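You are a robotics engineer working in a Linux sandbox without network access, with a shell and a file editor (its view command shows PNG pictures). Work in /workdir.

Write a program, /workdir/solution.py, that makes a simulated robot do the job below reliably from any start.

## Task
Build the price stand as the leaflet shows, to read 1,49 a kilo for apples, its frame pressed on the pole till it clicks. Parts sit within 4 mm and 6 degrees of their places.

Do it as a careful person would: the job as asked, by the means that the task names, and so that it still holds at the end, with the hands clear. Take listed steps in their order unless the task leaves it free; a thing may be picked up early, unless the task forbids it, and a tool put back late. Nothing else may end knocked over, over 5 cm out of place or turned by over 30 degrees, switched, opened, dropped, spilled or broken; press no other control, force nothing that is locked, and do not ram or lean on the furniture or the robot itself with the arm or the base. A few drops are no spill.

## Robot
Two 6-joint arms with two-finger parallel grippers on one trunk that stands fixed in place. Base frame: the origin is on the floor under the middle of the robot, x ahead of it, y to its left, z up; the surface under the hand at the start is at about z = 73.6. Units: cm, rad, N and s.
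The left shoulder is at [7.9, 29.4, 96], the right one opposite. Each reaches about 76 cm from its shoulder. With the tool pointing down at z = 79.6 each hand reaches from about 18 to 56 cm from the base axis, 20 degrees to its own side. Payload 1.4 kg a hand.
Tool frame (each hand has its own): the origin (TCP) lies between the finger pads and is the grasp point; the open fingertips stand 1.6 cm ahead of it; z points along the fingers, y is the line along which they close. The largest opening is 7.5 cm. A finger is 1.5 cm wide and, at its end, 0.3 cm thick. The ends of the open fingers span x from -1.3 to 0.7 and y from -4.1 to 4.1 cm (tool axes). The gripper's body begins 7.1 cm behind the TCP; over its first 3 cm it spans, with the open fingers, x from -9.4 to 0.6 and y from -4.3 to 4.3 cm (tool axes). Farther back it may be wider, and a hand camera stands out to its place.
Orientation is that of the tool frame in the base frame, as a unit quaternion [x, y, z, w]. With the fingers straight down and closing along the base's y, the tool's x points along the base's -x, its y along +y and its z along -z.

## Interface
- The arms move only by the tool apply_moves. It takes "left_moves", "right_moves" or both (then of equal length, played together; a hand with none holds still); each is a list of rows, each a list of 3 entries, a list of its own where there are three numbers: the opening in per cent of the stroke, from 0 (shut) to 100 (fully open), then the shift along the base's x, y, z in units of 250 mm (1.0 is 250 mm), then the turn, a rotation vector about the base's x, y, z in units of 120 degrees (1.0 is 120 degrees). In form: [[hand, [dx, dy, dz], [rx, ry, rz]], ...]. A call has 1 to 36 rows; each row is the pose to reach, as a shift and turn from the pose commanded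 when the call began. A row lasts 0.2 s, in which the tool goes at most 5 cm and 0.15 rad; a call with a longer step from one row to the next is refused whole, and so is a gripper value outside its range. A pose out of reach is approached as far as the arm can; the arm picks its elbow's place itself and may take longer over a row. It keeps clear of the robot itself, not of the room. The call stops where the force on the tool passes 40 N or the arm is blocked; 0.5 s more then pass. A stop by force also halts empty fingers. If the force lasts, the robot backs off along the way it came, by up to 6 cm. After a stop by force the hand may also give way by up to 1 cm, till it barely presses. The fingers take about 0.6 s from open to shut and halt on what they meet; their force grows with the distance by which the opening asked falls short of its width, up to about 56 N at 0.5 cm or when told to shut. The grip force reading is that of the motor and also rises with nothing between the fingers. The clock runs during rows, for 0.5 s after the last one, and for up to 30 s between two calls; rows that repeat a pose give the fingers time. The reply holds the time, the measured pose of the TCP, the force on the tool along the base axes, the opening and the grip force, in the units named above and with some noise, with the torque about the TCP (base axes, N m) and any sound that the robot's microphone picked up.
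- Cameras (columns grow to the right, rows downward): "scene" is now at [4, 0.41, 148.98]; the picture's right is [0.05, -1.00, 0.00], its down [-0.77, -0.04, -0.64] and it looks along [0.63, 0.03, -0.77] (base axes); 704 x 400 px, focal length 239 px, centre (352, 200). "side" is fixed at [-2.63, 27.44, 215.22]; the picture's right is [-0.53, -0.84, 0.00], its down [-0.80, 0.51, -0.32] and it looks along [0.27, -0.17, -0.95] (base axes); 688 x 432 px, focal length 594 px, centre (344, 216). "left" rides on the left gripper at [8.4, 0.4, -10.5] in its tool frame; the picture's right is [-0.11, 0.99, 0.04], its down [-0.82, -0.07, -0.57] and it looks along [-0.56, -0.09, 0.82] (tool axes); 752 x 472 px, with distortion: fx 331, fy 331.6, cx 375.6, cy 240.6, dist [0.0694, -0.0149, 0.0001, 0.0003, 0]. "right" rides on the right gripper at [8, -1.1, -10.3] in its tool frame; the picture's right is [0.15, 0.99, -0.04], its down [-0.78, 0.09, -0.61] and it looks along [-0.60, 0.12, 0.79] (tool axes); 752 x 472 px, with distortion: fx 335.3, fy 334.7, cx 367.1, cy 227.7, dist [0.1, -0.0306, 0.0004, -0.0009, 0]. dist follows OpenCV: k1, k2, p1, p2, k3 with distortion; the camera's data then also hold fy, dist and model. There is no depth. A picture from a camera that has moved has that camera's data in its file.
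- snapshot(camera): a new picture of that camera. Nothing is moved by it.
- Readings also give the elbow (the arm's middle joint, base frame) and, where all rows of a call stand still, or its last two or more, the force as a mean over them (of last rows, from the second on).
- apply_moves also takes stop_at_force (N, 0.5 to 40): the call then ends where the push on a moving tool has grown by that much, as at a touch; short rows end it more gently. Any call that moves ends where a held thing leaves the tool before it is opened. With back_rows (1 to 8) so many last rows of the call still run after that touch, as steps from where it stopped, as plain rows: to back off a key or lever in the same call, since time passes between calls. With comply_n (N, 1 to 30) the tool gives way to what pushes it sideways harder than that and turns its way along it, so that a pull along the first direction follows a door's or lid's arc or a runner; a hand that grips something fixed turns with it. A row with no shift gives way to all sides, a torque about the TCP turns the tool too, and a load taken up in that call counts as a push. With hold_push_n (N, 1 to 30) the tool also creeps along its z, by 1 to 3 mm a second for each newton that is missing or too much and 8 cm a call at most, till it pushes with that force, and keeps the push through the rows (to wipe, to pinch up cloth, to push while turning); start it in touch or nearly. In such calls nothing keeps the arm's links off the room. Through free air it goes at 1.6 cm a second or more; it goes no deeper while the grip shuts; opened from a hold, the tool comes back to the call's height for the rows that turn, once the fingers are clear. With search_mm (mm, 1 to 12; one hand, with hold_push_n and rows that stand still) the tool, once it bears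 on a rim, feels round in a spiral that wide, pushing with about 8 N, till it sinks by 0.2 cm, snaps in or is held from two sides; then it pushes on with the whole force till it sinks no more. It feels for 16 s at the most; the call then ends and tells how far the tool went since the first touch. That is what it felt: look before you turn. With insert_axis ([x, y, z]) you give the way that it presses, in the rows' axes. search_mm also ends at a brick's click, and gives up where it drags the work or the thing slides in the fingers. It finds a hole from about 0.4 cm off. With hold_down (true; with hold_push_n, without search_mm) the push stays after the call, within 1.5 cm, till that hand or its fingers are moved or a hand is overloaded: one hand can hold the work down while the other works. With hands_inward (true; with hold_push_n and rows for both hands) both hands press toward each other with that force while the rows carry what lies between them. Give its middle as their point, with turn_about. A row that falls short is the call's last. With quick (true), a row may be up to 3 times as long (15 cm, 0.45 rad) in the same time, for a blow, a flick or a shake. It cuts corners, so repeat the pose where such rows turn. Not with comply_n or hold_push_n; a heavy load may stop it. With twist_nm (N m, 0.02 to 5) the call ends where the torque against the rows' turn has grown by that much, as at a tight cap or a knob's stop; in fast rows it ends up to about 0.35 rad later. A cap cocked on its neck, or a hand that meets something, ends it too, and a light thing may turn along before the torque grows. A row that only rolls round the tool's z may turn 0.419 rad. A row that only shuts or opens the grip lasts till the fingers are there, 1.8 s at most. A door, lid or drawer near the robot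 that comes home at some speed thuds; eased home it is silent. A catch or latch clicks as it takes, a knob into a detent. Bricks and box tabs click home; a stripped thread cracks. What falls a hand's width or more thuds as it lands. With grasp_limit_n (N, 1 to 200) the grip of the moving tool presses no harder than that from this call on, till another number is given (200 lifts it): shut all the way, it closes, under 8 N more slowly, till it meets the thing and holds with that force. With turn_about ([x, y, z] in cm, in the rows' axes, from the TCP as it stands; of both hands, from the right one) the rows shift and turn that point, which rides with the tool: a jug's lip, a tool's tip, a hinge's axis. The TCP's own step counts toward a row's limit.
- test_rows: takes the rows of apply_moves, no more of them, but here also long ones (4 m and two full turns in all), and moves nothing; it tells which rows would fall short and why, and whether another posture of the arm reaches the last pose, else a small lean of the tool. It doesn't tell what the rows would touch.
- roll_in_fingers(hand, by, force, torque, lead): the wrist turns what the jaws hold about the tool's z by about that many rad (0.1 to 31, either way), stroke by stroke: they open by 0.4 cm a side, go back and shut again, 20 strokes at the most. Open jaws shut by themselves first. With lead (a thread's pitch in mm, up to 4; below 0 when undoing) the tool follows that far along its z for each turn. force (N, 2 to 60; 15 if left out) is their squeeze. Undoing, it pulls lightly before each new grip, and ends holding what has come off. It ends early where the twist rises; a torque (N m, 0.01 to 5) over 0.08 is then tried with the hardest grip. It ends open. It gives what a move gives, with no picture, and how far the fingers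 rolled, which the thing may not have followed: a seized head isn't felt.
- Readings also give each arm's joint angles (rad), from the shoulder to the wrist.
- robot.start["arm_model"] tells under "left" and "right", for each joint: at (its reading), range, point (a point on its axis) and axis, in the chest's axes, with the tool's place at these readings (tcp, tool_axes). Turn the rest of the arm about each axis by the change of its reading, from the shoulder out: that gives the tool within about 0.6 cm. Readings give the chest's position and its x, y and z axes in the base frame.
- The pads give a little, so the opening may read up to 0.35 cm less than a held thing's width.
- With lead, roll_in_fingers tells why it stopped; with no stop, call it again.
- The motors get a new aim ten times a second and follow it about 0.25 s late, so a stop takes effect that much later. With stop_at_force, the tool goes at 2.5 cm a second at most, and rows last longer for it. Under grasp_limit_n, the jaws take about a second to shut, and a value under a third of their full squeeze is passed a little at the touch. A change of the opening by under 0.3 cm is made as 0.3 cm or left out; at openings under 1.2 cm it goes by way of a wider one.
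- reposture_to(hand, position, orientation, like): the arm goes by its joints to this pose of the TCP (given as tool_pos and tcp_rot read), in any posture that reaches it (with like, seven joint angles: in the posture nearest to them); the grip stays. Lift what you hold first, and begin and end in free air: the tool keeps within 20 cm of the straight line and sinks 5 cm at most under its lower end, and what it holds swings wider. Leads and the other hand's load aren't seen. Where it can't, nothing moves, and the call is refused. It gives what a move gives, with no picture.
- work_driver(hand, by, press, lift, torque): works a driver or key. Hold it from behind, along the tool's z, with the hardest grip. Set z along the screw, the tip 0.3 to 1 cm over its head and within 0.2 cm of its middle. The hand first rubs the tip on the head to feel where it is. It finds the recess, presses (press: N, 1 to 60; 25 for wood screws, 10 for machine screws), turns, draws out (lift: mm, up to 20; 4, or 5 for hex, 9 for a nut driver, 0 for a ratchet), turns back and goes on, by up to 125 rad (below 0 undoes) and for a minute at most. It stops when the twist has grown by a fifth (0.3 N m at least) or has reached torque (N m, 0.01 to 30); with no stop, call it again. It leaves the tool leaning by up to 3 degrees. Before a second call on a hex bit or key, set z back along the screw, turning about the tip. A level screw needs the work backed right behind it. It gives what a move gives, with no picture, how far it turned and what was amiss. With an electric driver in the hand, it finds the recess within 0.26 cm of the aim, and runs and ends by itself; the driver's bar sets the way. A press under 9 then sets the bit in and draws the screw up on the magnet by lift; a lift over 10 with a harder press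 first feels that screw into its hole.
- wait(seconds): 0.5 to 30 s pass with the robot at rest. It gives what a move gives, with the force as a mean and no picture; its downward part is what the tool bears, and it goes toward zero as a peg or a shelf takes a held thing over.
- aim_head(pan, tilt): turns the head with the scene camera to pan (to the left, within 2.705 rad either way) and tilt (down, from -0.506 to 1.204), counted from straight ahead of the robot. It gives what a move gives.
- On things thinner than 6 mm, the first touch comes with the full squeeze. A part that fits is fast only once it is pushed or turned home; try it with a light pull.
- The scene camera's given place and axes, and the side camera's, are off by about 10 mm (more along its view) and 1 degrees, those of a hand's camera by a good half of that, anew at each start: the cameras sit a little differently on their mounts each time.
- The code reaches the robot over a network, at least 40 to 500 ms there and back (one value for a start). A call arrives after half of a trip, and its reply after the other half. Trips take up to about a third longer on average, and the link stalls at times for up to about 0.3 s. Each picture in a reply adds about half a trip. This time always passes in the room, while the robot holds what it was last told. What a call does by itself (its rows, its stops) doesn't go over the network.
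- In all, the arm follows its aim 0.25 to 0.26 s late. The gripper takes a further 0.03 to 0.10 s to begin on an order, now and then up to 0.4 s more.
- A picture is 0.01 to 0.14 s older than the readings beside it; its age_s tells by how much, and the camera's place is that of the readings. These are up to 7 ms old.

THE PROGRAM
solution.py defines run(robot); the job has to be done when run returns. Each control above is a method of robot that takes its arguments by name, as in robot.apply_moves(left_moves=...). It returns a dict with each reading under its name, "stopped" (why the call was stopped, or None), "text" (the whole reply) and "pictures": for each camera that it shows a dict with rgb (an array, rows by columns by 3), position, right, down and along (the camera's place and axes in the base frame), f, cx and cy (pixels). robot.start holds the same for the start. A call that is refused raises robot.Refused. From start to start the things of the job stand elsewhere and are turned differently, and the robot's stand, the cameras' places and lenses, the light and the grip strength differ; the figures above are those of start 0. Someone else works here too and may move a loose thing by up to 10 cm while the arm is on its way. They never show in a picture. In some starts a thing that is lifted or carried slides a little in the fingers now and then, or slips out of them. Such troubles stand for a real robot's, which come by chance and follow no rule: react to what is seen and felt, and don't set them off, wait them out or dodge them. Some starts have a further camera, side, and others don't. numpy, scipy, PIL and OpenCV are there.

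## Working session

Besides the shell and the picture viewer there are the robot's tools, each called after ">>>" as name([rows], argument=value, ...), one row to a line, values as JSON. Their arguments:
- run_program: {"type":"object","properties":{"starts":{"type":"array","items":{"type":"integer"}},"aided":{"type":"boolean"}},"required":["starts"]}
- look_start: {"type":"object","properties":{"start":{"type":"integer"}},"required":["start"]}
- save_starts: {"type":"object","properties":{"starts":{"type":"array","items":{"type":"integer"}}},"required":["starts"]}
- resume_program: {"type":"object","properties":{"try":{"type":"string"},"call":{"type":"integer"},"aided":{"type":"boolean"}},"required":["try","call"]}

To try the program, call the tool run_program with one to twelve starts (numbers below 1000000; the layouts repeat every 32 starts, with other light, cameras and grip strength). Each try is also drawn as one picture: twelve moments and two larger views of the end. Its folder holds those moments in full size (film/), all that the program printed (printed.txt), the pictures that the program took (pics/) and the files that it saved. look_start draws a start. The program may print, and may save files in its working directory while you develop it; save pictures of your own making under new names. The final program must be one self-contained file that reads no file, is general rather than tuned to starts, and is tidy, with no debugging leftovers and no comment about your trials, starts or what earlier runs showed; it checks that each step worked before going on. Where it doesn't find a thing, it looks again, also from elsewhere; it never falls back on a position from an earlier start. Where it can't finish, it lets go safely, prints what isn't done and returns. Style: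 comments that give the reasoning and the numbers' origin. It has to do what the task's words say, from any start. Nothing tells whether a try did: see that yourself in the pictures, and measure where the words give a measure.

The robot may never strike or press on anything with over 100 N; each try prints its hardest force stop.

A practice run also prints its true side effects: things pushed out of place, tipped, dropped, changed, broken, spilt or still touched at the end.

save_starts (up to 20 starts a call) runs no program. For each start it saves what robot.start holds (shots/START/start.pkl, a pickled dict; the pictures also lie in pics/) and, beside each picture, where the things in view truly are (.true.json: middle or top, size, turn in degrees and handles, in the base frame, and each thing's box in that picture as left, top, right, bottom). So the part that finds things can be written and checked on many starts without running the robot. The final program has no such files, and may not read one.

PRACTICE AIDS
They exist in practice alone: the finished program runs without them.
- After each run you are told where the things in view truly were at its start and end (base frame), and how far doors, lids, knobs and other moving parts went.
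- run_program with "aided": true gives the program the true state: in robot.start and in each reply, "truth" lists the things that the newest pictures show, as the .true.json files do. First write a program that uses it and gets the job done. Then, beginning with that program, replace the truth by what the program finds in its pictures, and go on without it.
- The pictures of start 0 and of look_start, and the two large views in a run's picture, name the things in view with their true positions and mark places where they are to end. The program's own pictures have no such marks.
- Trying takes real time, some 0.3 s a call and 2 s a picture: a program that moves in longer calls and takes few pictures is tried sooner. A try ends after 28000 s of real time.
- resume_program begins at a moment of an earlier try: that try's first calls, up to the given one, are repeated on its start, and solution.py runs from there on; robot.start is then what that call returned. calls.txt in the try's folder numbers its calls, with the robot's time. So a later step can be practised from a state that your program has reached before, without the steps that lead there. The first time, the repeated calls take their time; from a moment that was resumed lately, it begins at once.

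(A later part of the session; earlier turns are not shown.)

```bash
cd /workdir && cat src/f_survey.py
```

```text
# ------------------------------------------------------------ finding things

def ramp(x, a, b):
    return np.clip((x - a) / (b - a), 0, 1)


def tints(view, camera, table):
    """Soft masks of the things' colours. They are judged by log ratios against
    the table's own colour, which cancels the light's and the camera's cast."""
    x, y = grid(range(22, 60, 2), range(-44, 45, 2))
    local = apply(inv(camera), np.c_[x, y, np.full(len(x), table)])
    pixels = view.project(local[local[:, 2] > 1])
    colours = np.array(sorted(view.sample(view.rgb, pixels[None, view.usable(pixels)])[0].astype(float), key=sum))
    # Things and fingers cover up to half of these points, and all are darker.
    top = np.median(colours[int(0.6 * len(colours)):], axis=0)
    r, g, b = np.log((cv2.GaussianBlur(view.rgb, (0, 0), 0.8) + 4.0) / (top + 4)).astype(np.float32).transpose(2, 0, 1)
    light, neutral = (r + g + b) / 3, ramp(np.maximum(abs(r - g), g - b), 0.25, 0.12)
    return {"dark": neutral * ramp(light, -0.35, -0.6), "pale": neutral * ramp(light, -0.9, -0.6),
            "grey": neutral * ramp(b - r, 0.04, 0.11) * ramp(light, -0.7, -0.45),
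            "wood": ramp(r - b, 0.1, 0.22) * ramp(r - g, -0.1, 0), "yellow": ramp(r - b, 0.55, 0.85),
            "green": ramp(g - r, 0.08, 0.2) * ramp(g - b, -0.1, 0), "red": r - g,
            "print": ramp(cv2.GaussianBlur(neutral * abs(light - cv2.GaussianBlur(light, (0, 0), 3)), (0, 0), 5), 0.02, 0.08)}


# What a thing shows from afar: one or two rectangles as tint, middle and half sides.
PATCHES = {
    "foot": [("dark", (0, 0, 0.8), (6.5, 6.5, 0))],
    "board": [("wood", (0, 0, 1), (13.5, 6, 0)), ("green", (*CARD_HOLDER, 8), (9, 0, 4))],
    "rack": [("wood", (0, 0, 1), (10.5, 6, 0)), ("yellow", (0, 0, 5), (9, 5, 0))],
    "leaflet": [("print", (0, 0, 14), (21, 0, 14))],
    "frame": [("grey", (0, 0, 4.7), (9.45, 0, 2.7)), ("grey", (0, 0, 1), (1, 0, 1))],
    "pole": [("dark", (0, 0, 7.8), (0.5, 0, 0.8)), ("pale", (0, 0, 4.5), (0.7, 0, 2.5))],
    "tile": [("yellow", (0, 0, 2.9), (2, 0, 2.9))],
    "card": [("green", (0, 0, 6.25), (9, 0, 6.25))],
}
# How it can rest: its turn about x in degrees, and the height of its origin.
STANCES = {"foot": [(0, 0)], "board": [(0, 0)], "rack": [(0, 0)], "leaflet": [(-19, 0)], "frame": [(90, 1.3), (-90, 1.3)],
           "pole": [(0, 0), (90, 0.7)], "tile": [(0, 0), (90, 0.2)], "card": [(0, 0), (90, 0.2)]}
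# Where to look first for the parts that have a holder.
HOLDERS = {"card": ("board", CARD_HOLDER), "pole": ("board", POLE_HOLDER),
           **{f"tile {k + 1}": ("rack", slot) for k, slot in enumerate(SLOTS)}}
# Into how many equal turns about z its shape falls.
SYMMETRY = {"foot": 4, "pole": 4, "rack": 2, "tile": 2, "card": 2}
# The tiles' red figures as far as they show above the rack, in cells of 2.5 by 3 mm.
FIGURES = dict(zip(("one", "four", "nine", "kilo", "six", "seven"), np.reshape([c == "#" for c in "".join("""
    .......... .......... .......... .......... .......... ..........
    ...##..... ...#####.. ...####... ....##.... ..######.. .########.
    .####..... ...#####.. ..######.. ...###.... ..#######. .########.
    .####..... ...#####.. .###..###. ...###.... .###..###. .....####.
    ..###..... ..######.. .###..###. ....##.... .###...... .....###..
    ..###..... ..##.###.. .###..###. .......... .###...... .....###..
    ..###..... ..##.###.. .###..###. .......... .#######.. ....###...
    ..###..... .###.###.. .########. .......... .########. ....###...
    ..###..... .##..###.. ..#######. ..#....... .###..###. ...####...
    ..###..... .##..###.. ......###. ..##.###.. .###..###. ...###....
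    ..###..... .########. ......###. ..##.###.. .###..###. ...###....
    ..###..##. .########. .###..###. ..##.#.#.. ..##..##.. ..####....
    """.split())], (12, 6, 10)).swapaxes(0, 1).reshape(6, -1)))
ANYWHERE = 62, (48, 0)      # radius and middle of the table's part within reach


class Survey(Rig):
    """Finding things by their colours first and then by their edges."""

    def paint(self, fit, v, name):
        """A function that rates poses of a thing by the colours in a view. Where
        known things or the fingers may hide it, the colour counts half."""
        world, view, camera = self.world, fit.views[v], fit.poses[v]
        masks, kind = tints(view, camera, world.table), kind_of(name)
        covered, taken = 1 - view.free, np.zeros_like(view.free)
        corners = [(taken, apply(arm.tool, piece * [1, s, 1])) for arm in self.arms if arm.side == v
                   for piece in finger_corners(arm.width) + [HAND_CORNERS] for s in (1, -1)]
        for other in set(world.poses) - {name}:
            alike = PATCHES[kind_of(other)][0][0] == PATCHES[kind][0][0] or other == "leaflet"
            corners += [(taken if alike else covered, apply(world.poses[other], np.transpose(grid(*box.reshape(3, 2)))))
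                        for box in np.array(BOXES[kind_of(other)])[:, :6] * world.size(other)]
        for image, points in corners:
            cv2.fillConvexPoly(image, cv2.convexHull(view.project(apply(inv(camera), points)).astype(np.int32)), 1)

        def look_up(mask, poses, points):
            pixels = view.project(apply(inv(camera) @ poses, points * world.size(name)))
            x, y = np.moveaxis(np.clip(pixels + 0.5, 0, [view.width - 1, view.height - 1]).astype(int), -1, 0)
            return mask[y, x].mean(-1)

        def rate(poses, middle_only=False):
            scores = []
            for tint, middle, half in PATCHES[kind]:
                plain = masks[tint] * (1 - taken) * view.free
                if middle_only:
                    return look_up(plain, poses, middle + np.transpose(grid(*[np.unique([-h, 0, h]) * 0.6 for h in half])))
                steps = np.transpose(grid(*[np.linspace(-1, 1, 5) if h else [0] for h in half]))
                rim = steps[abs(steps).max(1) == 1] * (half + min(0.3 + 0.1 * max(half), 1.3) * np.ones(3))
                scores.append(look_up(np.maximum(plain, 0.5 * (covered | taken)), poses, middle + 0.85 * steps * half)
                              - 0.6 * look_up(plain, poses, middle + rim))
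            return 0.7 * scores[0] + 0.3 * scores[-1]

        return rate

    def guesses(self, fit, v, name, around, radius):
        """The likeliest distinct poses of a thing within a radius, by colour."""
        world, kind, rate = self.world, kind_of(name), self.paint(fit, v, name)
        step = 0.4 if kind in ("pole", "tile") else 1
        x, y = grid(*[np.arange(c - radius, c + radius, step) for c in around[:2]])
        spots = shift(x, y, world.table)[(x > 17) & (np.hypot(x - around[0], y - around[1]) < radius)]
        if len(STANCES[kind]) > 1:
            spots[:, 2, 3] = world.ground(spots[:, :3, 3])
        chosen, corners = [], np.transpose(grid(*world.hull(name)[0].reshape(3, 2))) + UP
        for angle, height in STANCES[kind]:
            stance = world.at(0, 0, height) @ rx(rad(angle))
            stance = shift(*-apply(stance, world.size(name) * vec(*PATCHES[kind][0][1]))[:2], 0) @ stance
            share = rate(spots @ rz(-np.pi / 2) @ stance, True)
            likely = spots[np.argsort(-share)[:np.clip(np.sum(share > 0.2), 1, 1500)]]
            yaws = rad(np.arange(0, 360 / (SYMMETRY.get(kind, 1) if angle == 0 else 1), 7.5))
            yaws = yaws[np.sin(yaws) < -0.5] if kind == "leaflet" else yaws     # it is read from the front
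            poses = (likely[:, None] @ rz(yaws) @ stance).reshape(-1, 4, 4)
            score, points = rate(poses), apply(poses, corners)
            for _ in range(6 // len(STANCES[kind])):
                i = np.argmax(score)
                chosen.append(poses[i])
                score[norm(points - points[i], axis=2).max(1) < 4 * step] = 0
        return chosen, rate

    def seek(self, views, v, name, radius, around=None):
        """Looks for a thing by its colour in one of the views and fits its edges in
        all of them. A thing that is found is put into the world."""
        world, kind, found = self.world, kind_of(name), []
        fit = self.scene([], views, without=world.family(name), margin=0.1)
        guesses, rate = self.guesses(fit, v, name, world.middle(name) if around is None else around, radius)
        before = world.poses.get(name)
        for M in guesses + [before] * (before is not None):
            if rate(M[None])[0] < 0.3:
                continue
            twins = M @ rz(2 * np.pi * np.arange(4) / SYMMETRY.get(kind, 1))
            M, fit.ties = twins[np.argmin(apart(twins, rz(-np.pi / 2) if before is None else before)[1])], []
            fit.add_body(name, world.shape(name), M)
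            for rider in world.family(name)[1:]:
                fit.add_body(rider, world.shape(rider), M @ inv(before) @ world.poses[rider], on=name)
            fit.tie("base", name, (1, 1, 0.1, 0.02, 0.02, 0.15) if M[2, 2] > 0.9 else 2 * vec(*LYING))
            for camera in views:
                fit.tie("base", camera, READING / 50)
            fit.solve((4, 3, 2))
            best_of(fit, [{}] + [{name: other} for other in self.alternatives(fit, name, 2)], (3, 2))
            colour, edges = rate(fit.poses[name][None])[0], fit.quality()[0]
            self.note(name, fit.poses[name], colour, edges)
            if colour > 0.3 and edges > 0.2 and colour + edges > 0.8:
                found.append((colour + 1.5 * edges, fit.poses[name]))
        if found:
            world.settle(name, max(found, key=lambda hit: hit[0])[1])
        return bool(found)

    def note(self, *a):
        pass

    def overview(self, pan=0.1):
        """A picture of the whole table from the head."""
        self.robot.aim_head(pan=pan, tilt=0.95)
        picture = self.robot.snapshot(camera="scene")["pictures"]["scene"]
        self.head = camera_pose(picture)
        return {"scene": View(picture)}

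    def merge(self, views, names):
        """Fits things and cameras together. Pictures leave the size and the place
        of the whole open; those follow from where the cameras and the table
        should be."""
        for _ in range(4):
            old, fit = self.world, self.scene(names, views).solve((5, 3, 2))
            read = {"scene": self.head, **{arm.side: forward(arm.side, arm.q) @ arm.mount for arm in self.arms}}
            rows = [vec(0, 0, 1, old.table, TABLE) / 0.6, vec(0, 0, 0, 1, 1) / 0.06]
            for v in views:
                rows += list(np.c_[np.eye(3), fit.poses[v][:3, 3], read[v][:3, 3]] / (1.5 if v == "scene" else 0.8))
            *offset, growth = np.linalg.lstsq(np.array(rows)[:, :4], np.array(rows)[:, 4], rcond=None)[0]
            poses = {n: pose(M[:3, :3], growth * M[:3, 3] + offset) for n, M in fit.poses.items()}
            self.world = World(old.scale * growth, growth * old.table + offset[2], old.poses, old.rests)
            self.world.update({name: poses[name] for name in names})
            self.head_error = inv(self.head) @ poses["scene"]
            for arm in self.arms:
                if arm.side in views:
                    arm.error = arm.mount @ inv(read[arm.side]) @ poses[arm.side] @ inv(arm.mount)

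    def close_up(self, spot, direction):
        """A picture of a spot by the nearer hand that gets there, from about that
        direction. The plates in view show where its camera truly is."""
        for arm in sorted(self.arms, key=lambda arm: norm(SHOULDER[arm.side] - spot)):
            self.park(arm.other)
            if self.face(arm, spot + 3 * np.r_[np.eye(3), -np.eye(3)[:2]], lambda u: 3 * u @ unit(direction), (20, 25, 30)):
                with contextlib.suppress(Trouble):
                    self.look([arm], PLATES)
                return {arm.side: arm.view}, arm.side
        raise Trouble("no hand gets to look there")

    def figure(self, views, v, name):
        """Reads a tile or the card and turns its pose the right way round. Gives
        the figure, "apples" or "back", or None where the view is too poor."""
        world, view, camera = self.world, views[v], self.scene([], views).poses[v]
        masks = tints(view, camera, world.table)
        squarely = unit(world.middle(name) - camera[:3, 3]) @ world.poses[name][:3, 1]
        M = world.poses[name] @ rz(np.pi * (squarely < 0))

        def sample(tint, x, z):
            points = np.stack([x, 0 * x - 0.2, z], axis=-1) * world.scale
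            return view.sample(masks[tint] * view.free, view.project(apply(inv(camera) @ M, points)))

        if abs(squarely) < 0.25:
            return None
        if name == "card":
            x, z = grid(np.arange(-7, 7.5), np.arange(7, 11.5))
            red = sample("red", x[None], z[None])
            label = "apples" if np.percentile(red, 90) > max(np.median(red) + 0.4, 0.1) else "back"
        else:
            z, x = grid(5.15 - 0.3 * np.arange(12), 0.25 * np.arange(-4.5, 5))
            if sample("yellow", x[None], z[None]).mean() < 0.85:
                return None
            dx, dz = grid(*[np.linspace(-0.3, 0.3, 7)] * 2)
            red = sample("red", x + dx[:, None], z + dz[:, None])
            (second, _), (best, label) = sorted((np.corrcoef(bitmap, red)[0, 1:].max(), label)
                                                for label, bitmap in FIGURES.items())[-2:]
            # The right figure correlates by over 0.8, and print varies by over 0.15.
            if np.median(red.std(1)) < 0.08:
                label = "back"
            elif best < max(0.72, second + 0.1):
                return None
        world.poses[name] = M @ rz(np.pi * (label == "back"))
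        return label

    def read_tiles(self, views, v):
        """Names the tiles after their figures. One that is turned away is looked
        at from behind, unless it is the only one left."""
        world = self.world
        labels = {name: None for name in world.poses if kind_of(name) == "tile"}
        for attempt in range(6):
            for name in labels:
                if labels[name] not in FIGURES:
                    labels[name] = self.figure(views, v, name) or labels[name]
            unread = sorted((name for name in labels if labels[name] not in FIGURES), key=lambda n: world.middle(n)[0])
            left = set(FIGURES) - set(labels.values())
            if len(left) == len(unread) == 1 and labels[unread[0]]:
                labels[unread.pop()] = left.pop()
            if not unread or not any("tile " + label in JOINTS for label in left):
                break
            name = unread[attempt % len(unread)]
            views, v = self.close_up(world.middle(name) + 2 * UP, world.poses[name][:3, :3] @ [self.rng.normal(0, 0.2), -1, 0.6])
        for label in FIGURES:
            names = [name for name in labels if labels[name] == label]
            if len(names) == 1:
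                world.poses["tile " + label], world.rests["tile " + label] = world.poses.pop(names[0]), world.rests.pop(names[0])
            elif "tile " + label in JOINTS:
                raise Trouble(f"the tile {label} can't be told from the others")

    def find(self, name, spot):
        """Looks for a part round a spot with the hands, from a new side each time."""
        for attempt in range(4):
            views, v = self.close_up(vec(*spot[:2], self.world.table + 3), apply(rz(2.0 * attempt), [-0.7, 0, 1]))
            if self.seek(views, v, name, 16, spot) and (kind_of(name) not in ("tile", "card") or self.figure(views, v, name)):
                return
        raise Trouble(f"the {name} can't be found")

    def survey(self, attempt):
        """Finds everything: roughly from the head, then closely with both hands."""
        self.world, self.head_error = World(1.0, TABLE), np.eye(4)
        for arm in self.arms:
            arm.error, arm.checked = np.eye(4), None
            self.park(arm)
            self.calibrate(arm)
        views = self.overview(0.1 + 0.25 * attempt * (-1) ** attempt)
        for anew in (True, False):      # the second time with the things' size known
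            for name in PLATES:
                if not self.seek(views, "scene", name, *(ANYWHERE if anew else [5])):
                    raise Trouble(f"the {name} can't be found")
            for name, (plate, spot) in HOLDERS.items():
                self.world.settle(name, self.world.poses[plate] @ self.world.at(*spot, 1))
            self.merge(views, list(self.world.poses))
        others = [name for name in ("leaflet", "frame") if self.seek(views, "scene", name, *ANYWHERE)]
        seen = {name: inv(self.head @ self.head_error) @ self.world.poses[name] for name in others}
        eyes = dict(zip(sorted(("board", "rack"), key=lambda n: -self.world.middle(n)[1]), self.arms))
        for plate, arm in eyes.items():
            M = self.world.poses[plate]
            front = unit(UP - M[:3, 1] * np.sign(M[0, 1]))
            if not self.face(arm, apply(M, np.transpose(grid([-7, 7], [-4, 4], [4.5]))), lambda u: 3 * u @ front,
                             (29, 33), self.world.poses):
                raise Trouble(f"no hand gets to look at the {plate}")
            self.look([arm], [plate], [plate])
            views[arm.side] = arm.view
        self.merge(views, PLATES)
        self.world.update({name: self.head @ self.head_error @ M for name, M in seen.items()})
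        for name in others:
            self.seek(views, "scene", name, 6)
        for name, (plate, _) in HOLDERS.items():
            if not any(self.seek(views, eyes[plate].side, name, radius) for radius in (3.5 if plate == "rack" else 7, 16)):
                self.find(name, self.world.middle(name))
        if not self.figure(views, "scene", "card"):
            self.find("card", self.world.middle("card"))
        self.read_tiles(views, eyes["rack"].side)
        if "frame" not in others:       # only the card can hide it from the head
            self.find("frame", self.world.middle("card") + [10, 0, 0])
```

```bash
cd /workdir && cat src/g_hands.py src/h_job.py
```

```text
# ------------------------------------------------------------------ grasping

class Grasps:
    """All the ways to hold a kind of part, as arrays: the tool's pose in the
    part's axes, a lean that the part is given first, the width between the pads,
    the opening to come with, and a cost."""

    def __init__(self, world, kind):
        rows = []

        def add(points, axes, pitches, width, cost, depth=0.0, leans=(0,), spare=2.6):
            for point, roll, pitch, lean in itertools.product(points, (0, np.pi), rad(pitches), rad(leans)):
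                tool = world.at(*point) @ axes @ rz(roll) @ ry(pitch) @ shift(0, 0, -depth)
                opening = min(width * world.scale + spare + 2 * point[2] * abs(lean), STROKE)
                rows.append((tool, rx(lean), width * world.scale, opening,
                             cost + pitch ** 2 + 20 * abs(lean) + (0.1 * abs(point[0]) if kind == "card" else 0)))

        across = rz(np.pi / 2) @ DOWN
        if kind == "foot":
            for axes in (DOWN, across):
                add([(0, 0, 2.3)], axes, range(-50, 51, 10), 2.594, 0, depth=0.6)
        if kind == "pole":
            for axes in (DOWN, across):
                add([(0, 0, 5.8)], axes, range(-90, 91, 15), 1.4, 0)
        if kind == "frame":
            # By its faces over the socket, to mount it; across its height or by
            # the socket, to lift it off its front.
            add([(0, -0.07, 5.3)], DOWN, range(-20, 21, 10), 2.02, 0)
            for y, cost in ((1.0, 1), (1.4, 2)):
                add([(x, y, 4.7) for x in (-7, -5.5, 5.5, 7)], rx(np.pi / 2), range(-50, 51, 10), 5.4, cost, spare=1.7)
            add([(0, 0.1, 0.9)], rx(np.pi / 2) @ rz(np.pi / 2), range(-60, 61, 10), 2.18, 4, depth=1.1)
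        if kind == "tile":
            add([(0, 0, 5.0)], DOWN, range(-40, 41, 10), 0.4, 0, depth=0.6, leans=(-6, 0, 6))
            add([(0, 0, 5.0)], across, range(-50, 51, 10), 4.0, 4, depth=0.8, spare=1.8)
        if kind == "card":
            add([(x, 0, 11) for x in (-7.5, -4, 0, 4, 7.5)], DOWN, range(-90, 91, 15), 0.4, 0,
                leans=(-12, -8, -4, 0, 4, 8, 12))
        self.tool, self.lean, self.width, self.opening, self.cost = map(np.array, zip(*rows))


# How far a part is lifted to get clear, and how far above its seat it may be let go.
LIFT = {"foot": 4, "pole": 3.5, "frame": 3, "tile": 3, "card": 3.5}
DROP = {"foot": 0, "pole": 0, "frame": 0, "tile": 2, "card": 0}
HOVER = shift(0, 0, 2.5)    # a part before its way in: more than the readings may be off
BACK = shift(0, 0, -6)      # the tool before a grasp: its fingertips are 3 cm or more from the part
# How well the open hand has to sit: along the pads it matters little.
SNUG = vec(0.3, 0.1, 0.2, 0.02, 0.04, 0.02)
WEIGHT = {"foot": 10.5}     # N, as the arms feel it; the other parts weigh next to nothing
HANDOVER = 4                # cost of changing hands


class Hands(Survey):
    """Picking parts up and passing them from hand to hand."""

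    def holder(self, name):
        return next((arm for arm in self.arms if arm.held == name), None)

    def pick_costs(self, arm, name, grasps):
        tools = self.place(name) @ grasps.lean @ grasps.tool
        ways = [tools, tools @ BACK] + [shift(0, 0, LIFT[kind_of(name)]) @ tools] * (not self.holder(name))
        strains = [self.strain(arm, way, grasps.opening, alone=not self.holder(name)) for way in ways]
        return grasps.cost + np.max(strains, axis=0)

    def put_costs(self, arm, name, tools, widths, goals):
        """The cost of putting a part down with each grasp, for each goal."""
        before, costs = self.place(name), []
        saved, arm.held, arm.other.held = (arm.held, arm.other.held), None, None
        for goal in goals:
            self.world.move(name, goal @ self.world.at(0, 0, DROP[kind_of(name)]))
            low, high = self.world.poses[name] @ tools, goal @ HOVER @ JOINTS[name].poses(self.world.scale)[0] @ tools
            costs.append(np.max([self.strain(arm, way, widths + 1.4) for way in (high, low, low @ BACK)], axis=0))
        arm.held, arm.other.held = saved
        self.world.move(name, before)
        return np.array(costs)

    def meeting(self, giver, name, grasp, grasps, costs):
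        """Joint angles at which the giver can hold a part out, in the air between
        the arms, so that the other hand gets it by a grasp of low cost."""
        taker = giver.other
        gap = gap_between(giver.hand(grasp, 6), taker.hand(grasps.tool, grasps.opening))
        costs = np.where((gap > 0.7) & (grasps.lean[:, 1, 2] == 0), costs + grasps.cost + 1 / np.maximum(gap, 0.7), np.inf)
        good = np.argsort(costs)[:min(20, np.isfinite(costs).sum())]
        parts = pose(Rotation.from_quat(self.rng.normal(size=(4000, 4))).as_matrix(),
                     self.rng.uniform((28, -10, 96), (44, 10, 108), (4000, 3)))
        q, slack = giver.joints(parts @ grasp)
        parts, q, slack = parts[slack > 3], q[slack > 3], slack[slack > 3]
        tools = parts[:, None] @ grasps.tool[good]
        theirs, spare = taker.joints(tools)
        spare = np.minimum(np.minimum(spare, taker.joints(tools @ BACK)[1]), slack[:, None])
        cost = np.where(spare > 3, costs[good] + 6 / np.maximum(spare, 3) + 0.15 * norm(q - giver.q, axis=1)[:, None], np.inf)
        for i, j in zip(*np.unravel_index(np.argsort(cost, axis=None)[:min(300, np.isfinite(cost).sum())], cost.shape)):
            a, b = giver.balls(q[i], 6, self.world.balls(name, inv(grasp))), taker.balls(theirs[i, j], STROKE)
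            if arm_gap(a[:16], b[:16]) > 1 and self.world.room(np.r_[a, b], without=[name]) > 3:
                return q[i]
        return None

    def options(self, name, grasps, goals):
        """Ways to take a part as (cost, arm, number of the grasp, the other arm's
        costs if it has to take over), the best first."""
        puts = {arm: self.put_costs(arm, name, grasps.tool, grasps.width, goals).min(0) for arm in self.arms}
        giver, options = self.holder(name), []
        for arm in self.arms:
            if arm is not giver:
                picks, theirs = self.pick_costs(arm, name, grasps), puts[arm.other]
                picks += 0.2 * norm(arm.joints(self.place(name) @ grasps.tool @ BACK)[0] - arm.q, axis=1)
                options += [(cost, arm, i, None) for i, cost in enumerate(picks + puts[arm])]
                if not giver:
                    options += [(cost, arm, i, theirs) for i, cost in enumerate(picks + HANDOVER + theirs.min())]
        return sorted((option for option in options if np.isfinite(option[0])), key=lambda option: option[0])

    def fetch(self, name, goals):
        """Gets a part into a hand that can put it at one of the goals."""
        grasps = Grasps(self.world, kind_of(name))

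        def choose():
            for _, arm, i, theirs in self.options(name, grasps, goals)[:40]:
                if theirs is None or self.meeting(arm, name, grasps.tool[i], grasps, theirs) is not None:
                    return arm, i
            raise Trouble(f"no hand can reach the {name}")

        arm = self.holder(name) or self.take(name, grasps, choose)
        if np.isinf(self.put_costs(arm, name, inv(arm.in_hand)[None], vec(arm.width), goals).min()):
            theirs = self.put_costs(arm.other, name, grasps.tool, grasps.width, goals).min(0)
            q = self.meeting(arm, name, inv(arm.in_hand), grasps, theirs)
            if q is None:
                raise Trouble(f"the {name} can't change hands")
            self.go(arm, q)
            self.look([arm], [name], [name])
            arm = self.take(name, grasps, choose)
        self.park(arm.other)
        return arm

    def take(self, name, grasps, choose):
        """Grasps a part by sight and gets it clear of what held it. The grasp is
        chosen anew after the first look, which shows what the arm can truly reach."""
        marks, giver = self.world.company(name), self.holder(name)
        for _ in range(4):
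            arm, i = choose()
            grasp, eyes = grasps.lean[i] @ grasps.tool[i], [arm, giver] if giver else [arm]
            arm.opening = grasps.opening[i]
            distance, angle = apart(arm.tool, self.place(name) @ grasp @ BACK)
            if distance < 3 and angle < 0.25 and arm.doubt < 0.25:
                break
            if not giver:
                self.park(arm.other)
            self.go(arm, arm.joints(self.place(name) @ grasp @ BACK)[0])
            self.look(eyes, marks, [name])
        arm.line(self.place(name) @ grasp @ shift(0, 0, -3.5))
        self.look(eyes, marks, [name])
        arm.settle(self.place(name) @ grasp @ shift(0, 0, -3.5), 2 * SNUG)
        arm.line(self.place(name) @ grasp, 0.7)
        self.look(eyes, marks, [name])
        arm.settle(self.place(name) @ grasp, SNUG)
        part = self.place(name) @ grasps.lean[i]
        arm.grip(0)
        if not max(grasps.width[i] - 0.55, 0.03) < arm.width < grasps.width[i] + 0.35:
            arm.grip(grasps.opening[i])
            raise Trouble(f"the fingers didn't close on the {name} as they should")
        arm.held, arm.grasp, arm.in_hand = name, grasps.tool[i], inv(arm.tool) @ part
        arm.in_hand, arm.heard, arm.firm = arm.squared(), "", arm.width
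        self.world.rests[name] = (arm.side, GRIPPED, None)
        if giver:
            self.release(giver, 2.5)
            marks = [name]
        else:
            up = part[:3, 2] if part[2, 2] > 0.9 else UP
            arm.load = WEIGHT.get(name, 0) * self.world.scale ** 3
            arm.trace([shift(*LIFT[kind_of(name)] * up) @ arm.tool], 0.6)
        self.look([arm], [name] + [n for n in marks if n != name], [name])
        return arm

    def release(self, arm, by):
        """Opens the fingers by so much and draws the hand back."""
        arm.load = 0
        arm.grip(0)     # takes the strain off the joints first, or the hand would jump
        arm.held = None
        arm.grip(arm.width + by)
        arm.line(arm.tool @ shift(0, 0, -5), 0.8)


# ------------------------------------------------------------------- the job

SEATED = (0.03, 0.03, 0.03, 0.02, 0.02, 0.025)
ENTERED = (0.04, 0.04, 0.6, 0.02, 0.02, 0.025)


class Job(Hands):
    """The leaflet's steps."""

    def seats(self, name):
        """A part's seats on its parent. The pole and the foot are square, so only
        the frame decides which way the stand faces."""
        seats = self.world.at(*JOINTS[name].seat) @ rz(np.arange(4) * np.pi / 2)
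        if name == "frame":
            return seats[[np.argmin(apart(self.world.poses["pole"] @ seats, self.station)[1])]]
        return seats if name == "pole" else seats[:1]

    def effort(self, station):
        """The cost of the whole job with the stand at a station, by a dry run."""
        world, total, self.station = self.world, 0, station
        saved = dict(world.poses), dict(world.rests)
        world.poses["foot"] = station
        for name, joint in list(JOINTS.items())[1:]:
            goals = world.poses[joint.parent] @ self.seats(name)
            total += min([option[0] for option in self.options(name, Grasps(world, kind_of(name)), goals)[:1]] + [30])
            world.poses[name], world.rests[name] = goals[0], (joint.parent, SEATED, None)
        world.poses, world.rests = saved
        return total

    def choose_station(self):
        """Where to build: a free spot that both arms reach well, with the stand
        facing the robot's right, so that tiles go in much as they stand in the rack."""
        world = self.world
        x, y, yaw = grid(range(28, 47, 2), range(-16, 17, 2), rad([-25, -45, -65]))
        stations = shift(x, y, world.table) @ rz(yaw)
        outline = np.r_[world.balls("foot"), world.balls("frame")]
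        room = world.room(placed(stations, outline), only=[n for n in world.poses if n != "foot"])
        cost = np.where(room > 1.5, 0.1 * np.hypot(x - 33, y + 1) + abs(yaw + rad(45)) + 8 / np.maximum(room, 1), np.inf)
        chosen = [(M, -1.5) for M in world.poses["foot"] @ rz(np.arange(4) * np.pi / 2) if -1.6 < yaw_of(M) < 0]
        while len(chosen) < 5 and np.isfinite(cost.min()):
            i = np.argmin(cost)
            chosen.append((stations[i], 0))
            cost[np.hypot(x - x[i], y - y[i]) + 10 * abs(yaw - yaw[i]) < 5] = np.inf
        self.station = min(chosen, key=lambda option: self.effort(option[0]) + option[1])[0]

    def place_foot(self):
        world = self.world
        self.choose_station()
        goals = self.station @ rz(np.arange(4) * np.pi / 2)
        distance, angle = apart(goals, self.place("foot"))
        if not self.holder("foot") and np.any((distance < 1) & (angle < 0.1)):
            return
        arm = self.fetch("foot", goals)
        goal = goals[np.argmin(self.put_costs(arm, "foot", inv(arm.in_hand)[None], vec(arm.width), goals))]
        self.go(arm, arm.joints(shift(0, 0, LIFT["foot"]) @ goal @ inv(arm.in_hand))[0])
        self.look([arm], ["foot"], ["foot"])
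        arm.trace([shift(0, 0, z) @ world.level(self.place("foot")) @ inv(arm.in_hand) for z in (1.5, -0.8)], 0.5)
        world.move("foot", world.level(self.place("foot")))
        world.rests["foot"] = ("table", ON_TABLE, None)
        self.release(arm, 3)
        self.look([arm], ["foot"], ["foot"])

    def onlookers(self, arm, name, seat):
        """The hands that watch a part go in. The working hand's own camera sees a
        flat part edge-on and can mistake one wall for the next, so the other one
        looks on obliquely, best from the front."""
        def merit(direction):
            x, y, z = direction @ seat[:3, :3]
            return -abs(abs(y) - 0.6) - abs(z - 0.5) - 0.15 * y

        half, _, height = self.world.shape(name).hi.max(0)
        points = apply(seat @ self.world.at(0, 0, JOINTS[name].depth), np.transpose(grid([-half, 0, half], [0], [-4, 1, height])))
        watching = self.face(arm.other, points, merit, (23, 28, 33, 38), self.world.company("foot") + [name],
                             busy=arm.joints(seat @ inv(arm.in_hand))[0])
        return [arm, arm.other] if watching else [arm]

    def insert(self, name):
        world, joint = self.world, JOINTS[name]
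        seats = self.seats(name)
        arm = self.fetch(name, world.poses[joint.parent] @ seats)
        seat = seats[np.argmin(self.put_costs(arm, name, inv(arm.in_hand)[None], vec(arm.width), world.poses[joint.parent] @ seats))]
        marks, way = world.company("foot") + [name], joint.poses(world.scale)

        def tool(M):
            return world.poses[joint.parent] @ seat @ M @ inv(arm.in_hand)

        def offset():
            self.look(eyes, marks, [name, joint.parent])
            self.note("off", twist(inv(world.poses[joint.parent] @ seat) @ self.place(name)))
            return (inv(world.poses[joint.parent] @ seat) @ self.place(name))[:3, 3]

        self.go(arm, arm.joints(tool(HOVER @ way[0]))[0])
        self.mark(name)
        eyes = self.onlookers(arm, name, world.poses[joint.parent] @ seat)
        for _ in range(4):
            offset()
            arm.line(tool(way[0]), 0.5)
            offset()
            arm.settle(tool(way[0]), vec(0.12, 0.12, 0.35, 0.025, 0.025, 0.015), arm.in_hand)
            arm.trace([tool(M) for M in way[1:]], 0.2)
            x, y, z = (0, 0, 0) if "snap" in arm.heard else offset()
            self.note("try", len(eyes), np.round([x, y, z - joint.depth * world.scale], 2))
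            if abs(x) < 0.4 and abs(y) < 0.3 and z < joint.depth * world.scale - 0.9:
                break
            arm.trace([shift(0, 0, way[0][2, 3] + 1 - z) @ arm.tool], 0.4)
        else:
            raise Trouble(f"the {name} doesn't go in")
        arm.trace([tool(shift(0, 0, 0.5 if kind_of(name) == "tile" else -0.4))], 0.3)
        for force in (12, 17, 22, 27, 32) if name == "frame" else ():
            if "snap" not in arm.heard:
                arm.press(force)
                self.note("try", force)
        if name == "frame" and "snap" not in arm.heard:
            raise Trouble("the frame doesn't click")
        world.move(name, self.place(name))
        world.rests[name] = (joint.parent, ENTERED, seat)
        self.release(arm, 1.2)
        world.poses[name] = world.poses[joint.parent] @ seat
        height = 0 if name == "frame" else offset()[2]     # the click vouches for the frame
        self.note("height", height)
        if height > 0.35:
            raise Trouble(f"the {name} sits {height:.1f} cm too high")
        world.rests[name] = (joint.parent, SEATED, seat)

    def withdraw(self):
        """Takes both arms away from the things, an empty hand along its fingers
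        and a full one upward, and notes a part that has left its hand."""
        for arm in self.arms:
            if arm.held:
                arm.grip(0)
                if arm.width < 0.6 * arm.firm - 0.02:
                    self.world.settle(arm.held, self.world.level(self.place(arm.held)))
                    arm.held, arm.load = None, 0
        for arm in sorted(self.arms, key=lambda arm: bool(arm.held)):
            with contextlib.suppress(Trouble):
                if self.room(arm, arm.q) < 2:
                    arm.trace([shift(0, 0, 5) @ arm.tool if arm.held else arm.tool @ shift(0, 0, -5)], 0.6)
            arm.error = np.eye(4)
            self.park(arm)

    def recover(self, name):
        """After a trouble: stands back and sees where things are now."""
        self.withdraw()
        views = self.overview()
        for plate in PLATES:
            if not self.holder(plate):
                self.seek(views, "scene", plate, 14)
        if not (self.holder(name) or name in PLATES or self.world.rests[name][1] is ENTERED):
            self.seek(views, "scene", name, 25)
            self.find(name, self.world.middle(name))

    def step(self, name, attempt):
        if name == "survey":
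            self.withdraw()
            return self.survey(attempt)
        if attempt:
            self.recover(name)
        return self.place_foot() if name == "foot" else self.insert(name)

    def build(self):
        steps = ["survey", *JOINTS]
        for k, name in enumerate(steps):
            self.note("=====", name)
            for attempt in range(4):
                try:
                    self.step(name, attempt)
                    break
                except Trouble as trouble:
                    print(f"Trouble with the {name}: {trouble}")
            else:
                print("Not done:", ", ".join(steps[k:]))
                break
        self.withdraw()


def run(robot):
    Job(robot).build()
```

```bash
cd /workdir && cat dev/build.sh dev/harness.py dev/quiet.py dev/rp.py dev/replay.py dev/sum.sh dev/lg.sh dev/ed.py; ls dev
```

```text
#!/bin/bash
# build.sh [harness]: solution.py = sources (+ a development harness)
cd /workdir; cat src/*.py $@ > solution.py; python3 -m py_compile solution.py && wc -l solution.py
import json,re,pickle,os,time,glob,traceback
np.set_printoptions(precision=2,suppress=True,linewidth=200)
exec(open('/workdir/dev/bundle.py').read())
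exec(open('/workdir/dev/truthworld.py').read())
class Proxy:
    def __init__(s,r,n=0): s.r=r;s.n=n;s.start=r.start;s.Refused=r.Refused;s.truth={t['name']:t for t in r.start.get('truth',[])};s.verbose=False
    def __getattr__(s,k):
        f=getattr(s.r,k)
        def call(**kw):
            s.n+=1
            try: rep=s.rep=f(**kw)
            except s.Refused as e: print(f'   [{s.n}] {k}: NOTE refused',e);s.n-=1;raise
            for t in rep.get('truth') or []: s.truth[t['name']]=t
            t=rep.get('text','')
            odd=[l for l in t.split('\n') if l and not re.match(r"(left|right)(_\w+|_mean force|_joint angles| joints allow a turn about the tool's z of):|chest |head pan|t:|truth|taken",l)]
            if rep.get('stopped') or odd: print(f'   [{s.n}] {k}: NOTE',odd)
            return rep
        return call
def deg(x): return np.r_[x[:3],np.degrees(x[3:])]
_look=Rig.look
def look(self,arms,names,focus=(),**kw):
    before={n:self.place(n) for n in names};e0={a.side:a.tool for a in arms};d=[round(float(a.doubt),2) for a in arms];t=time.time();self.last=None
    with open('looks.pkl','ab') as fh: pickle.dump((self.robot.n,dumps(self),[a.side for a in arms],names,focus,kw),fh)
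    try: r=_look(self,arms,names,focus,**kw)
    finally:
        f=self.last
        if f is not None:
            print(f' look[{self.robot.n}] {"+".join(a.side[0] for a in arms)} doubt{d} {time.time()-t:.1f}s S{self.shares}',' '.join(f'{n.split()[-1]}:'+'/'.join(f'{f.quality(n,v)[0]:.2f}' for v in f.views) for n in names),
              *[f'd{a.side[0]}{deg(twist(inv(e0[a.side])@a.tool))}' for a in arms],*[f'd_{n}{deg(twist(inv(before[n])@self.place(n)))}' for n in focus])
            for v in f.views: cv2.imwrite(f'k{self.robot.n:03d}{v[0]}.jpg',draw(f,v,2,True)[...,::-1],[1,88])
    return r
Rig.look=look
import sys,types
_m=sys.modules['sol']=types.ModuleType('sol')
for _k,_v in list(globals().items()):
    if isinstance(_v,type) and _v.__module__==__name__: _v.__module__='sol';setattr(_m,_k,_v)
def dumps(g):
    r,last,sh=g.robot,getattr(g,'last',None),g.world.shapes;g.robot=g.left.robot=g.right.robot=g.last=g.world.shapes=None
    vs=[a.view for a in g.arms];g.left.view=g.right.view=None
    b=pickle.dumps((r.n,g.__dict__));g.left.view,g.right.view=vs;g.robot=g.left.robot=g.right.robot=r;g.last=last;g.world.shapes=sh
    return b
def save(g,tag):
    open(f'state_{tag}.pkl','wb').write(dumps(g));print(f'== checkpoint {tag} at call {g.robot.n}')
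def load(cls,robot,path):
    n,d=pickle.loads(open(path,'rb').read() if isinstance(path,str) else path);g=cls.__new__(cls);g.__dict__=d
    g.robot=g.left.robot=g.right.robot=Proxy(robot,n);g.world.shapes=World(g.world.scale,0).shapes
    g.left.other,g.right.other=g.right,g.left
    for a in g.arms: a.__dict__.setdefault('errors',[])
    for k,(p,s,seat) in g.world.rests.items():
        for S in (ON_TABLE,ENTERED,SEATED,LYING,STANDING):
            if tuple(s)==S: g.world.rests[k]=(p,S,seat)
    return g
def resume(robot,run,n):
    "state as it was before the look that began after call n"
    fh=open(glob.glob(f'/workdir/runs/{run}*')[0]+'/looks.pkl','rb')
    while True:
        r=pickle.load(fh)
        if r[0]==n: break
    g=load(Job,robot,r[1]);return g,[getattr(g,s) for s in r[2]],r[3],r[4]
_follow=Arm.follow
def follow(self,path,*a):
    q0=self.q.copy();lag=self.lag.copy();r=_follow(self,path,*a)
    with open('moves.pkl','ab') as fh: pickle.dump((self.robot.n,self.side,q0,np.array(path),self.q.copy(),self.aim.copy(),lag,self.held),fh)
    d=deg(twist(inv(forward(self.side,path[-1]))@forward(self.side,self.q)))
    print(f'   mv[{self.robot.n}] {self.side[0]} {sys._getframe(1).f_code.co_name} {apart(forward(self.side,q0),forward(self.side,path[-1]))[0]:.1f} miss',(forward(self.side,self.q)-forward(self.side,path[-1]))[:3,3],'q',np.round(1000*(self.q-path[-1])).astype(int),'F',self.robot.rep[self.side+'_ft_force'])
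    return r
Arm.follow=follow
def states(run):
    fh=open(glob.glob(f'/workdir/runs/{run}*')[0]+'/looks.pkl','rb');out={}
    while True:
        try: r=pickle.load(fh)
        except EOFError: return out
        out[r[0]]=r
class Nobody:
    Refused=Exception;start={}
def offline(run,n=None):
    S=states(run);g=load(Job,Nobody(),S[max(k for k in S if n is None or k<=n)][1])
    for a in g.arms: a.__dict__.setdefault('load',0)
    return g
Job.mark=lambda g,n:save(g,n.split()[-1])
def moves(run):
    fh=open(glob.glob(f'/workdir/runs/{run}*')[0]+'/moves.pkl','rb');out=[]
    while True:
        try: out.append(pickle.load(fh))
        except EOFError: return out

def checkpoint(robot,pattern):
    for path in glob.glob(f'/workdir/runs/{pattern}'):
        g=load(Job,robot,path)
        if all(np.abs(a.motors(robot.start)-a.q).max()<0.012 for a in g.arms):
            print(path)
            for a in g.arms: a.reset(robot.start)
            return g

def note(self,*a):
    if len(a)==4 and np.shape(a[1])==(4,4): print('    cand',a[0],a[1][:3,3],'yaw %.0f up %.2f col %.2f edge %.2f'%(np.degrees(yaw_of(a[1])),a[1][2,2],a[2],a[3]))
    else: print(*[deg(x) if np.shape(x)==(6,) else np.round(x,2) if not isinstance(x,str) else x for x in a])
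    if a[0]=='=====': save(self,'before_'+a[1].split()[-1]);print('time %.0f'%(time.time()-T0))
T0=time.time()
Survey.note=note
_seek=Survey.seek
def seek(self,views,v,name,*a):
    t=time.time();r=_seek(self,views,v,name,*a);print(f' seek[{self.robot.n}]',name,v,r,'%.1fs'%(time.time()-t),self.world.rests.get(name,[0])[0])
    if name in('tile 6',) or len(views)==1 and (v!='scene' or 'tile one' in self.world.poses):
        f=self.scene([n for n in self.world.poses if not self.holder(n)],views);f.match(2)
        for k in views: cv2.imwrite(f'k{self.robot.n:03d}s{k[0]}.jpg',draw(f,k,2,True)[...,::-1],[1,88])
    return r
Survey.seek=seek
_figure=Survey.figure
def figure(self,views,v,name):
    r=_figure(self,views,v,name);print(' figure',name,v,r);return r
Survey.figure=figure
def run(robot):
    g=Job(Proxy(robot));g.build();save(g,'end');print('time %.0f'%(time.time()-T0),'calls',g.robot.n)
_run=run
def run(robot):
    out=sys.stdout
    with open('log.txt','w',buffering=1) as sys.stdout:
        try: _run(robot)
        except BaseException: traceback.print_exc(file=sys.stdout);print('CRASH',traceback.format_exc()[-300:],file=out)
    sys.stdout=out
exec(open('dev/replay.py').read());ims=[]
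for a in sys.argv[1:]:
    r,n=a.split(':');rec=looks('*'+r)[int(n)];t=time.time();g=again(rec);f=g.last
    print(a,g.shares,'%.0fs'%(time.time()-t),' '.join(f'{n.split()[-1]}:'+'/'.join(f'{f.quality(n,v)[0]:.2f}' for v in f.views) for n in rec[3]),*([(inv(f.poses[rec[4][1]])@f.poses[rec[4][0]])[:3,3]] if len(rec[4])==2 else []))
    for v in f.views: im=draw(f,v,2,True);s=min(380/im.shape[0],600/im.shape[1]);ims.append(cv2.resize(im,None,fx=s,fy=s,interpolation=cv2.INTER_AREA))
sheet(ims,width=1800)
# offline replay of recorded looks
import glob,json,pickle,sys,time,os
for _f in sorted(glob.glob('/workdir/src/*.py')): exec(compile(open(_f).read(),_f,'exec'))
exec(open('/workdir/dev/harness.py').read());Rig.look=_look
def looks(run):
    d=glob.glob(f'/workdir/runs/{run}*')[0];out={};fh=open(d+'/looks.pkl','rb')
    files=sorted((f for f in glob.glob(d+'/pics/*.png') if not f.split('/')[-1].startswith('000_')),key=lambda f:int(f.split('/')[-1].split('_')[0]))
    calls=[int(l.split()[0]) for l in open(d+'/calls.txt') if 'snapshot' in l];pic=dict(zip(calls[::-1],files[::-1]))
    while True:
        try: r=pickle.load(fh)
        except EOFError: break
        out[r[0]+len(r[2])]=(*r,pic)
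    return out
class Player:
    Refused=Exception;start={}
    def __init__(s,n,pic): s.n=n;s.pic=pic
    def snapshot(s,camera):
        s.n+=1;f=s.pic[s.n];assert camera in f.split('/')[-1],(camera,f);p=json.load(open(f[:-3]+'json'));p['rgb']=cv2.imread(f)[...,::-1]
        return dict(pictures={camera:p})
def state(rec):
    n,b,sides,names,focus,kw,pic=rec;g=load(Job,Player(n,pic),b)
    return g,[getattr(g,s) for s in sides],names,focus
def again(rec):
    g,arms,names,focus=state(rec)
    try: g.look(arms,names,focus,**rec[5])
    except Trouble as e: print('TROUBLE',e)
    return g
#!/bin/bash
cd /workdir; date
for d in runs/$1*; do echo -n "${d#runs/}: "; grep -E "^(=====|height|try|station|Trouble|\w+Error|Not done)|NOTE|calls" $d/log.txt | sed -E 's/^try 2 \[.* -[12]\.[0-9]* *\]$//; s/^height -?0(\.[01][0-9]*)?$//; s/^try 12$//; s/.*NOTE \[.heard: snap.\]//; s/apply_moves: NOTE//; s/===== (tile )?(..).*/|\2/; s/Trouble with the [a-z ]*:/!/; s/ +/ /g' | grep -v '^$' | cut -c1-130 | tr '\n' ' '; echo; done
#!/bin/bash
# lg.sh run from to : compact log between calls
awk -v a=$2 -v b=$3 '{if(match($0,/(look|mv|seek| )\[[0-9]+\]/)){s=substr($0,RSTART,RLENGTH);gsub(/[^0-9]/,"",s);n=s+0} if(n>=a&&n<=b)print}' /workdir/runs/$1*/log.txt | grep -v "^time\|checkpoint" | sed -E 's/ q \[[^]]*\]//; s/([0-9]\.[0-9])[0-9]([] ])/\1\2/g; s/ +/ /g; s/\[ /[/g; s/ \]/]/g; s/ doubt\[[^]]*\] [0-9.]+s//' | cut -c1-${4:-230}
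def sub(f,a,b,n=1):
    s=open('/workdir/src/'+f).read();assert a in s,(f,a);open('/workdir/src/'+f,'w').write(s.replace(a,b) if n==0 else s.replace(a,b,n))
def cut(f,a,b,new):
    "replace from the start of a up to (not including) b"
    s=open('/workdir/src/'+f).read();i=s.index(a);j=s.index(b,i+1) if b else len(s);open('/workdir/src/'+f,'w').write(s[:i]+new+s[j:])
def app(f,t): open('/workdir/src/'+f,'a').write(t)
an_joint.py
an_probe.py
armshape.py
base0.py
base1.py
bias.py
build.sh
bundle.py
crop.py
ed.py
err.py
err2.py
feas.py
feas2.py
fing0.py
fing1.py
fing2.py
geo.py
geo_board.py
geo_foot.py
geo_frame.py
harness.py
ins.sh
kin.py
ks.py
lg.sh
lib.py
mont.py
qual.py
quiet.py
replay.py
resume.txt
rp.py
scales.json
showdata.py
src_old
stiff.py
sum.sh
sv0.py
sv1.py
sv2.py
top.py
truthworld.py
x_1.py
x_2.py
x_3.py
x_4.py
x_5.py
x_6.py
x_7.py
x_8.py
x_data.py
x_probe.py
```

```bash
cd /workdir && python3 dev/rp.py 131:318 132:321 141:257 135:248
```

```text
TROUBLE the card and the frame can't be seen where expected
131:318 [0.31, 0.29] 6s foot:0.00/0.28 pole:0.00/0.34 frame:0.19/0.30 one:0.00/0.12 four:0.00/0.14 nine:0.00/0.49 kilo:0.00/0.44 card:0.81/0.64 [ 0.52  0.09 12.8 ]
TROUBLE the tile kilo and the frame can't be seen where expected
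132:321 [0.19, 0.14] 6s foot:0.94/0.18 pole:0.00/0.10 frame:0.68/0.17 one:0.00/0.00 four:0.31/0.46 nine:0.91/0.12 kilo:0.71/0.27 [ 6.84 -1.32  9.97]
TROUBLE the card and the frame can't be seen where expected
141:257 [0.42, 0.44] 6s foot:0.00/0.41 pole:0.00/0.10 frame:0.70/0.43 one:0.00/0.44 four:0.00/0.32 nine:0.29/0.47 kilo:0.63/0.59 card:0.85/0.87 [-0.67 -0.41 12.42]
135:248 [0.63] 3s foot:0.91/0.51 pole:0.00/0.56 frame:0.00/0.69 one:0.00/0.81 four:0.00/0.44 nine:0.00/0.39 kilo:0.00/0.52 card:0.84/0.79 [-0.08  1.75 11.61]
```

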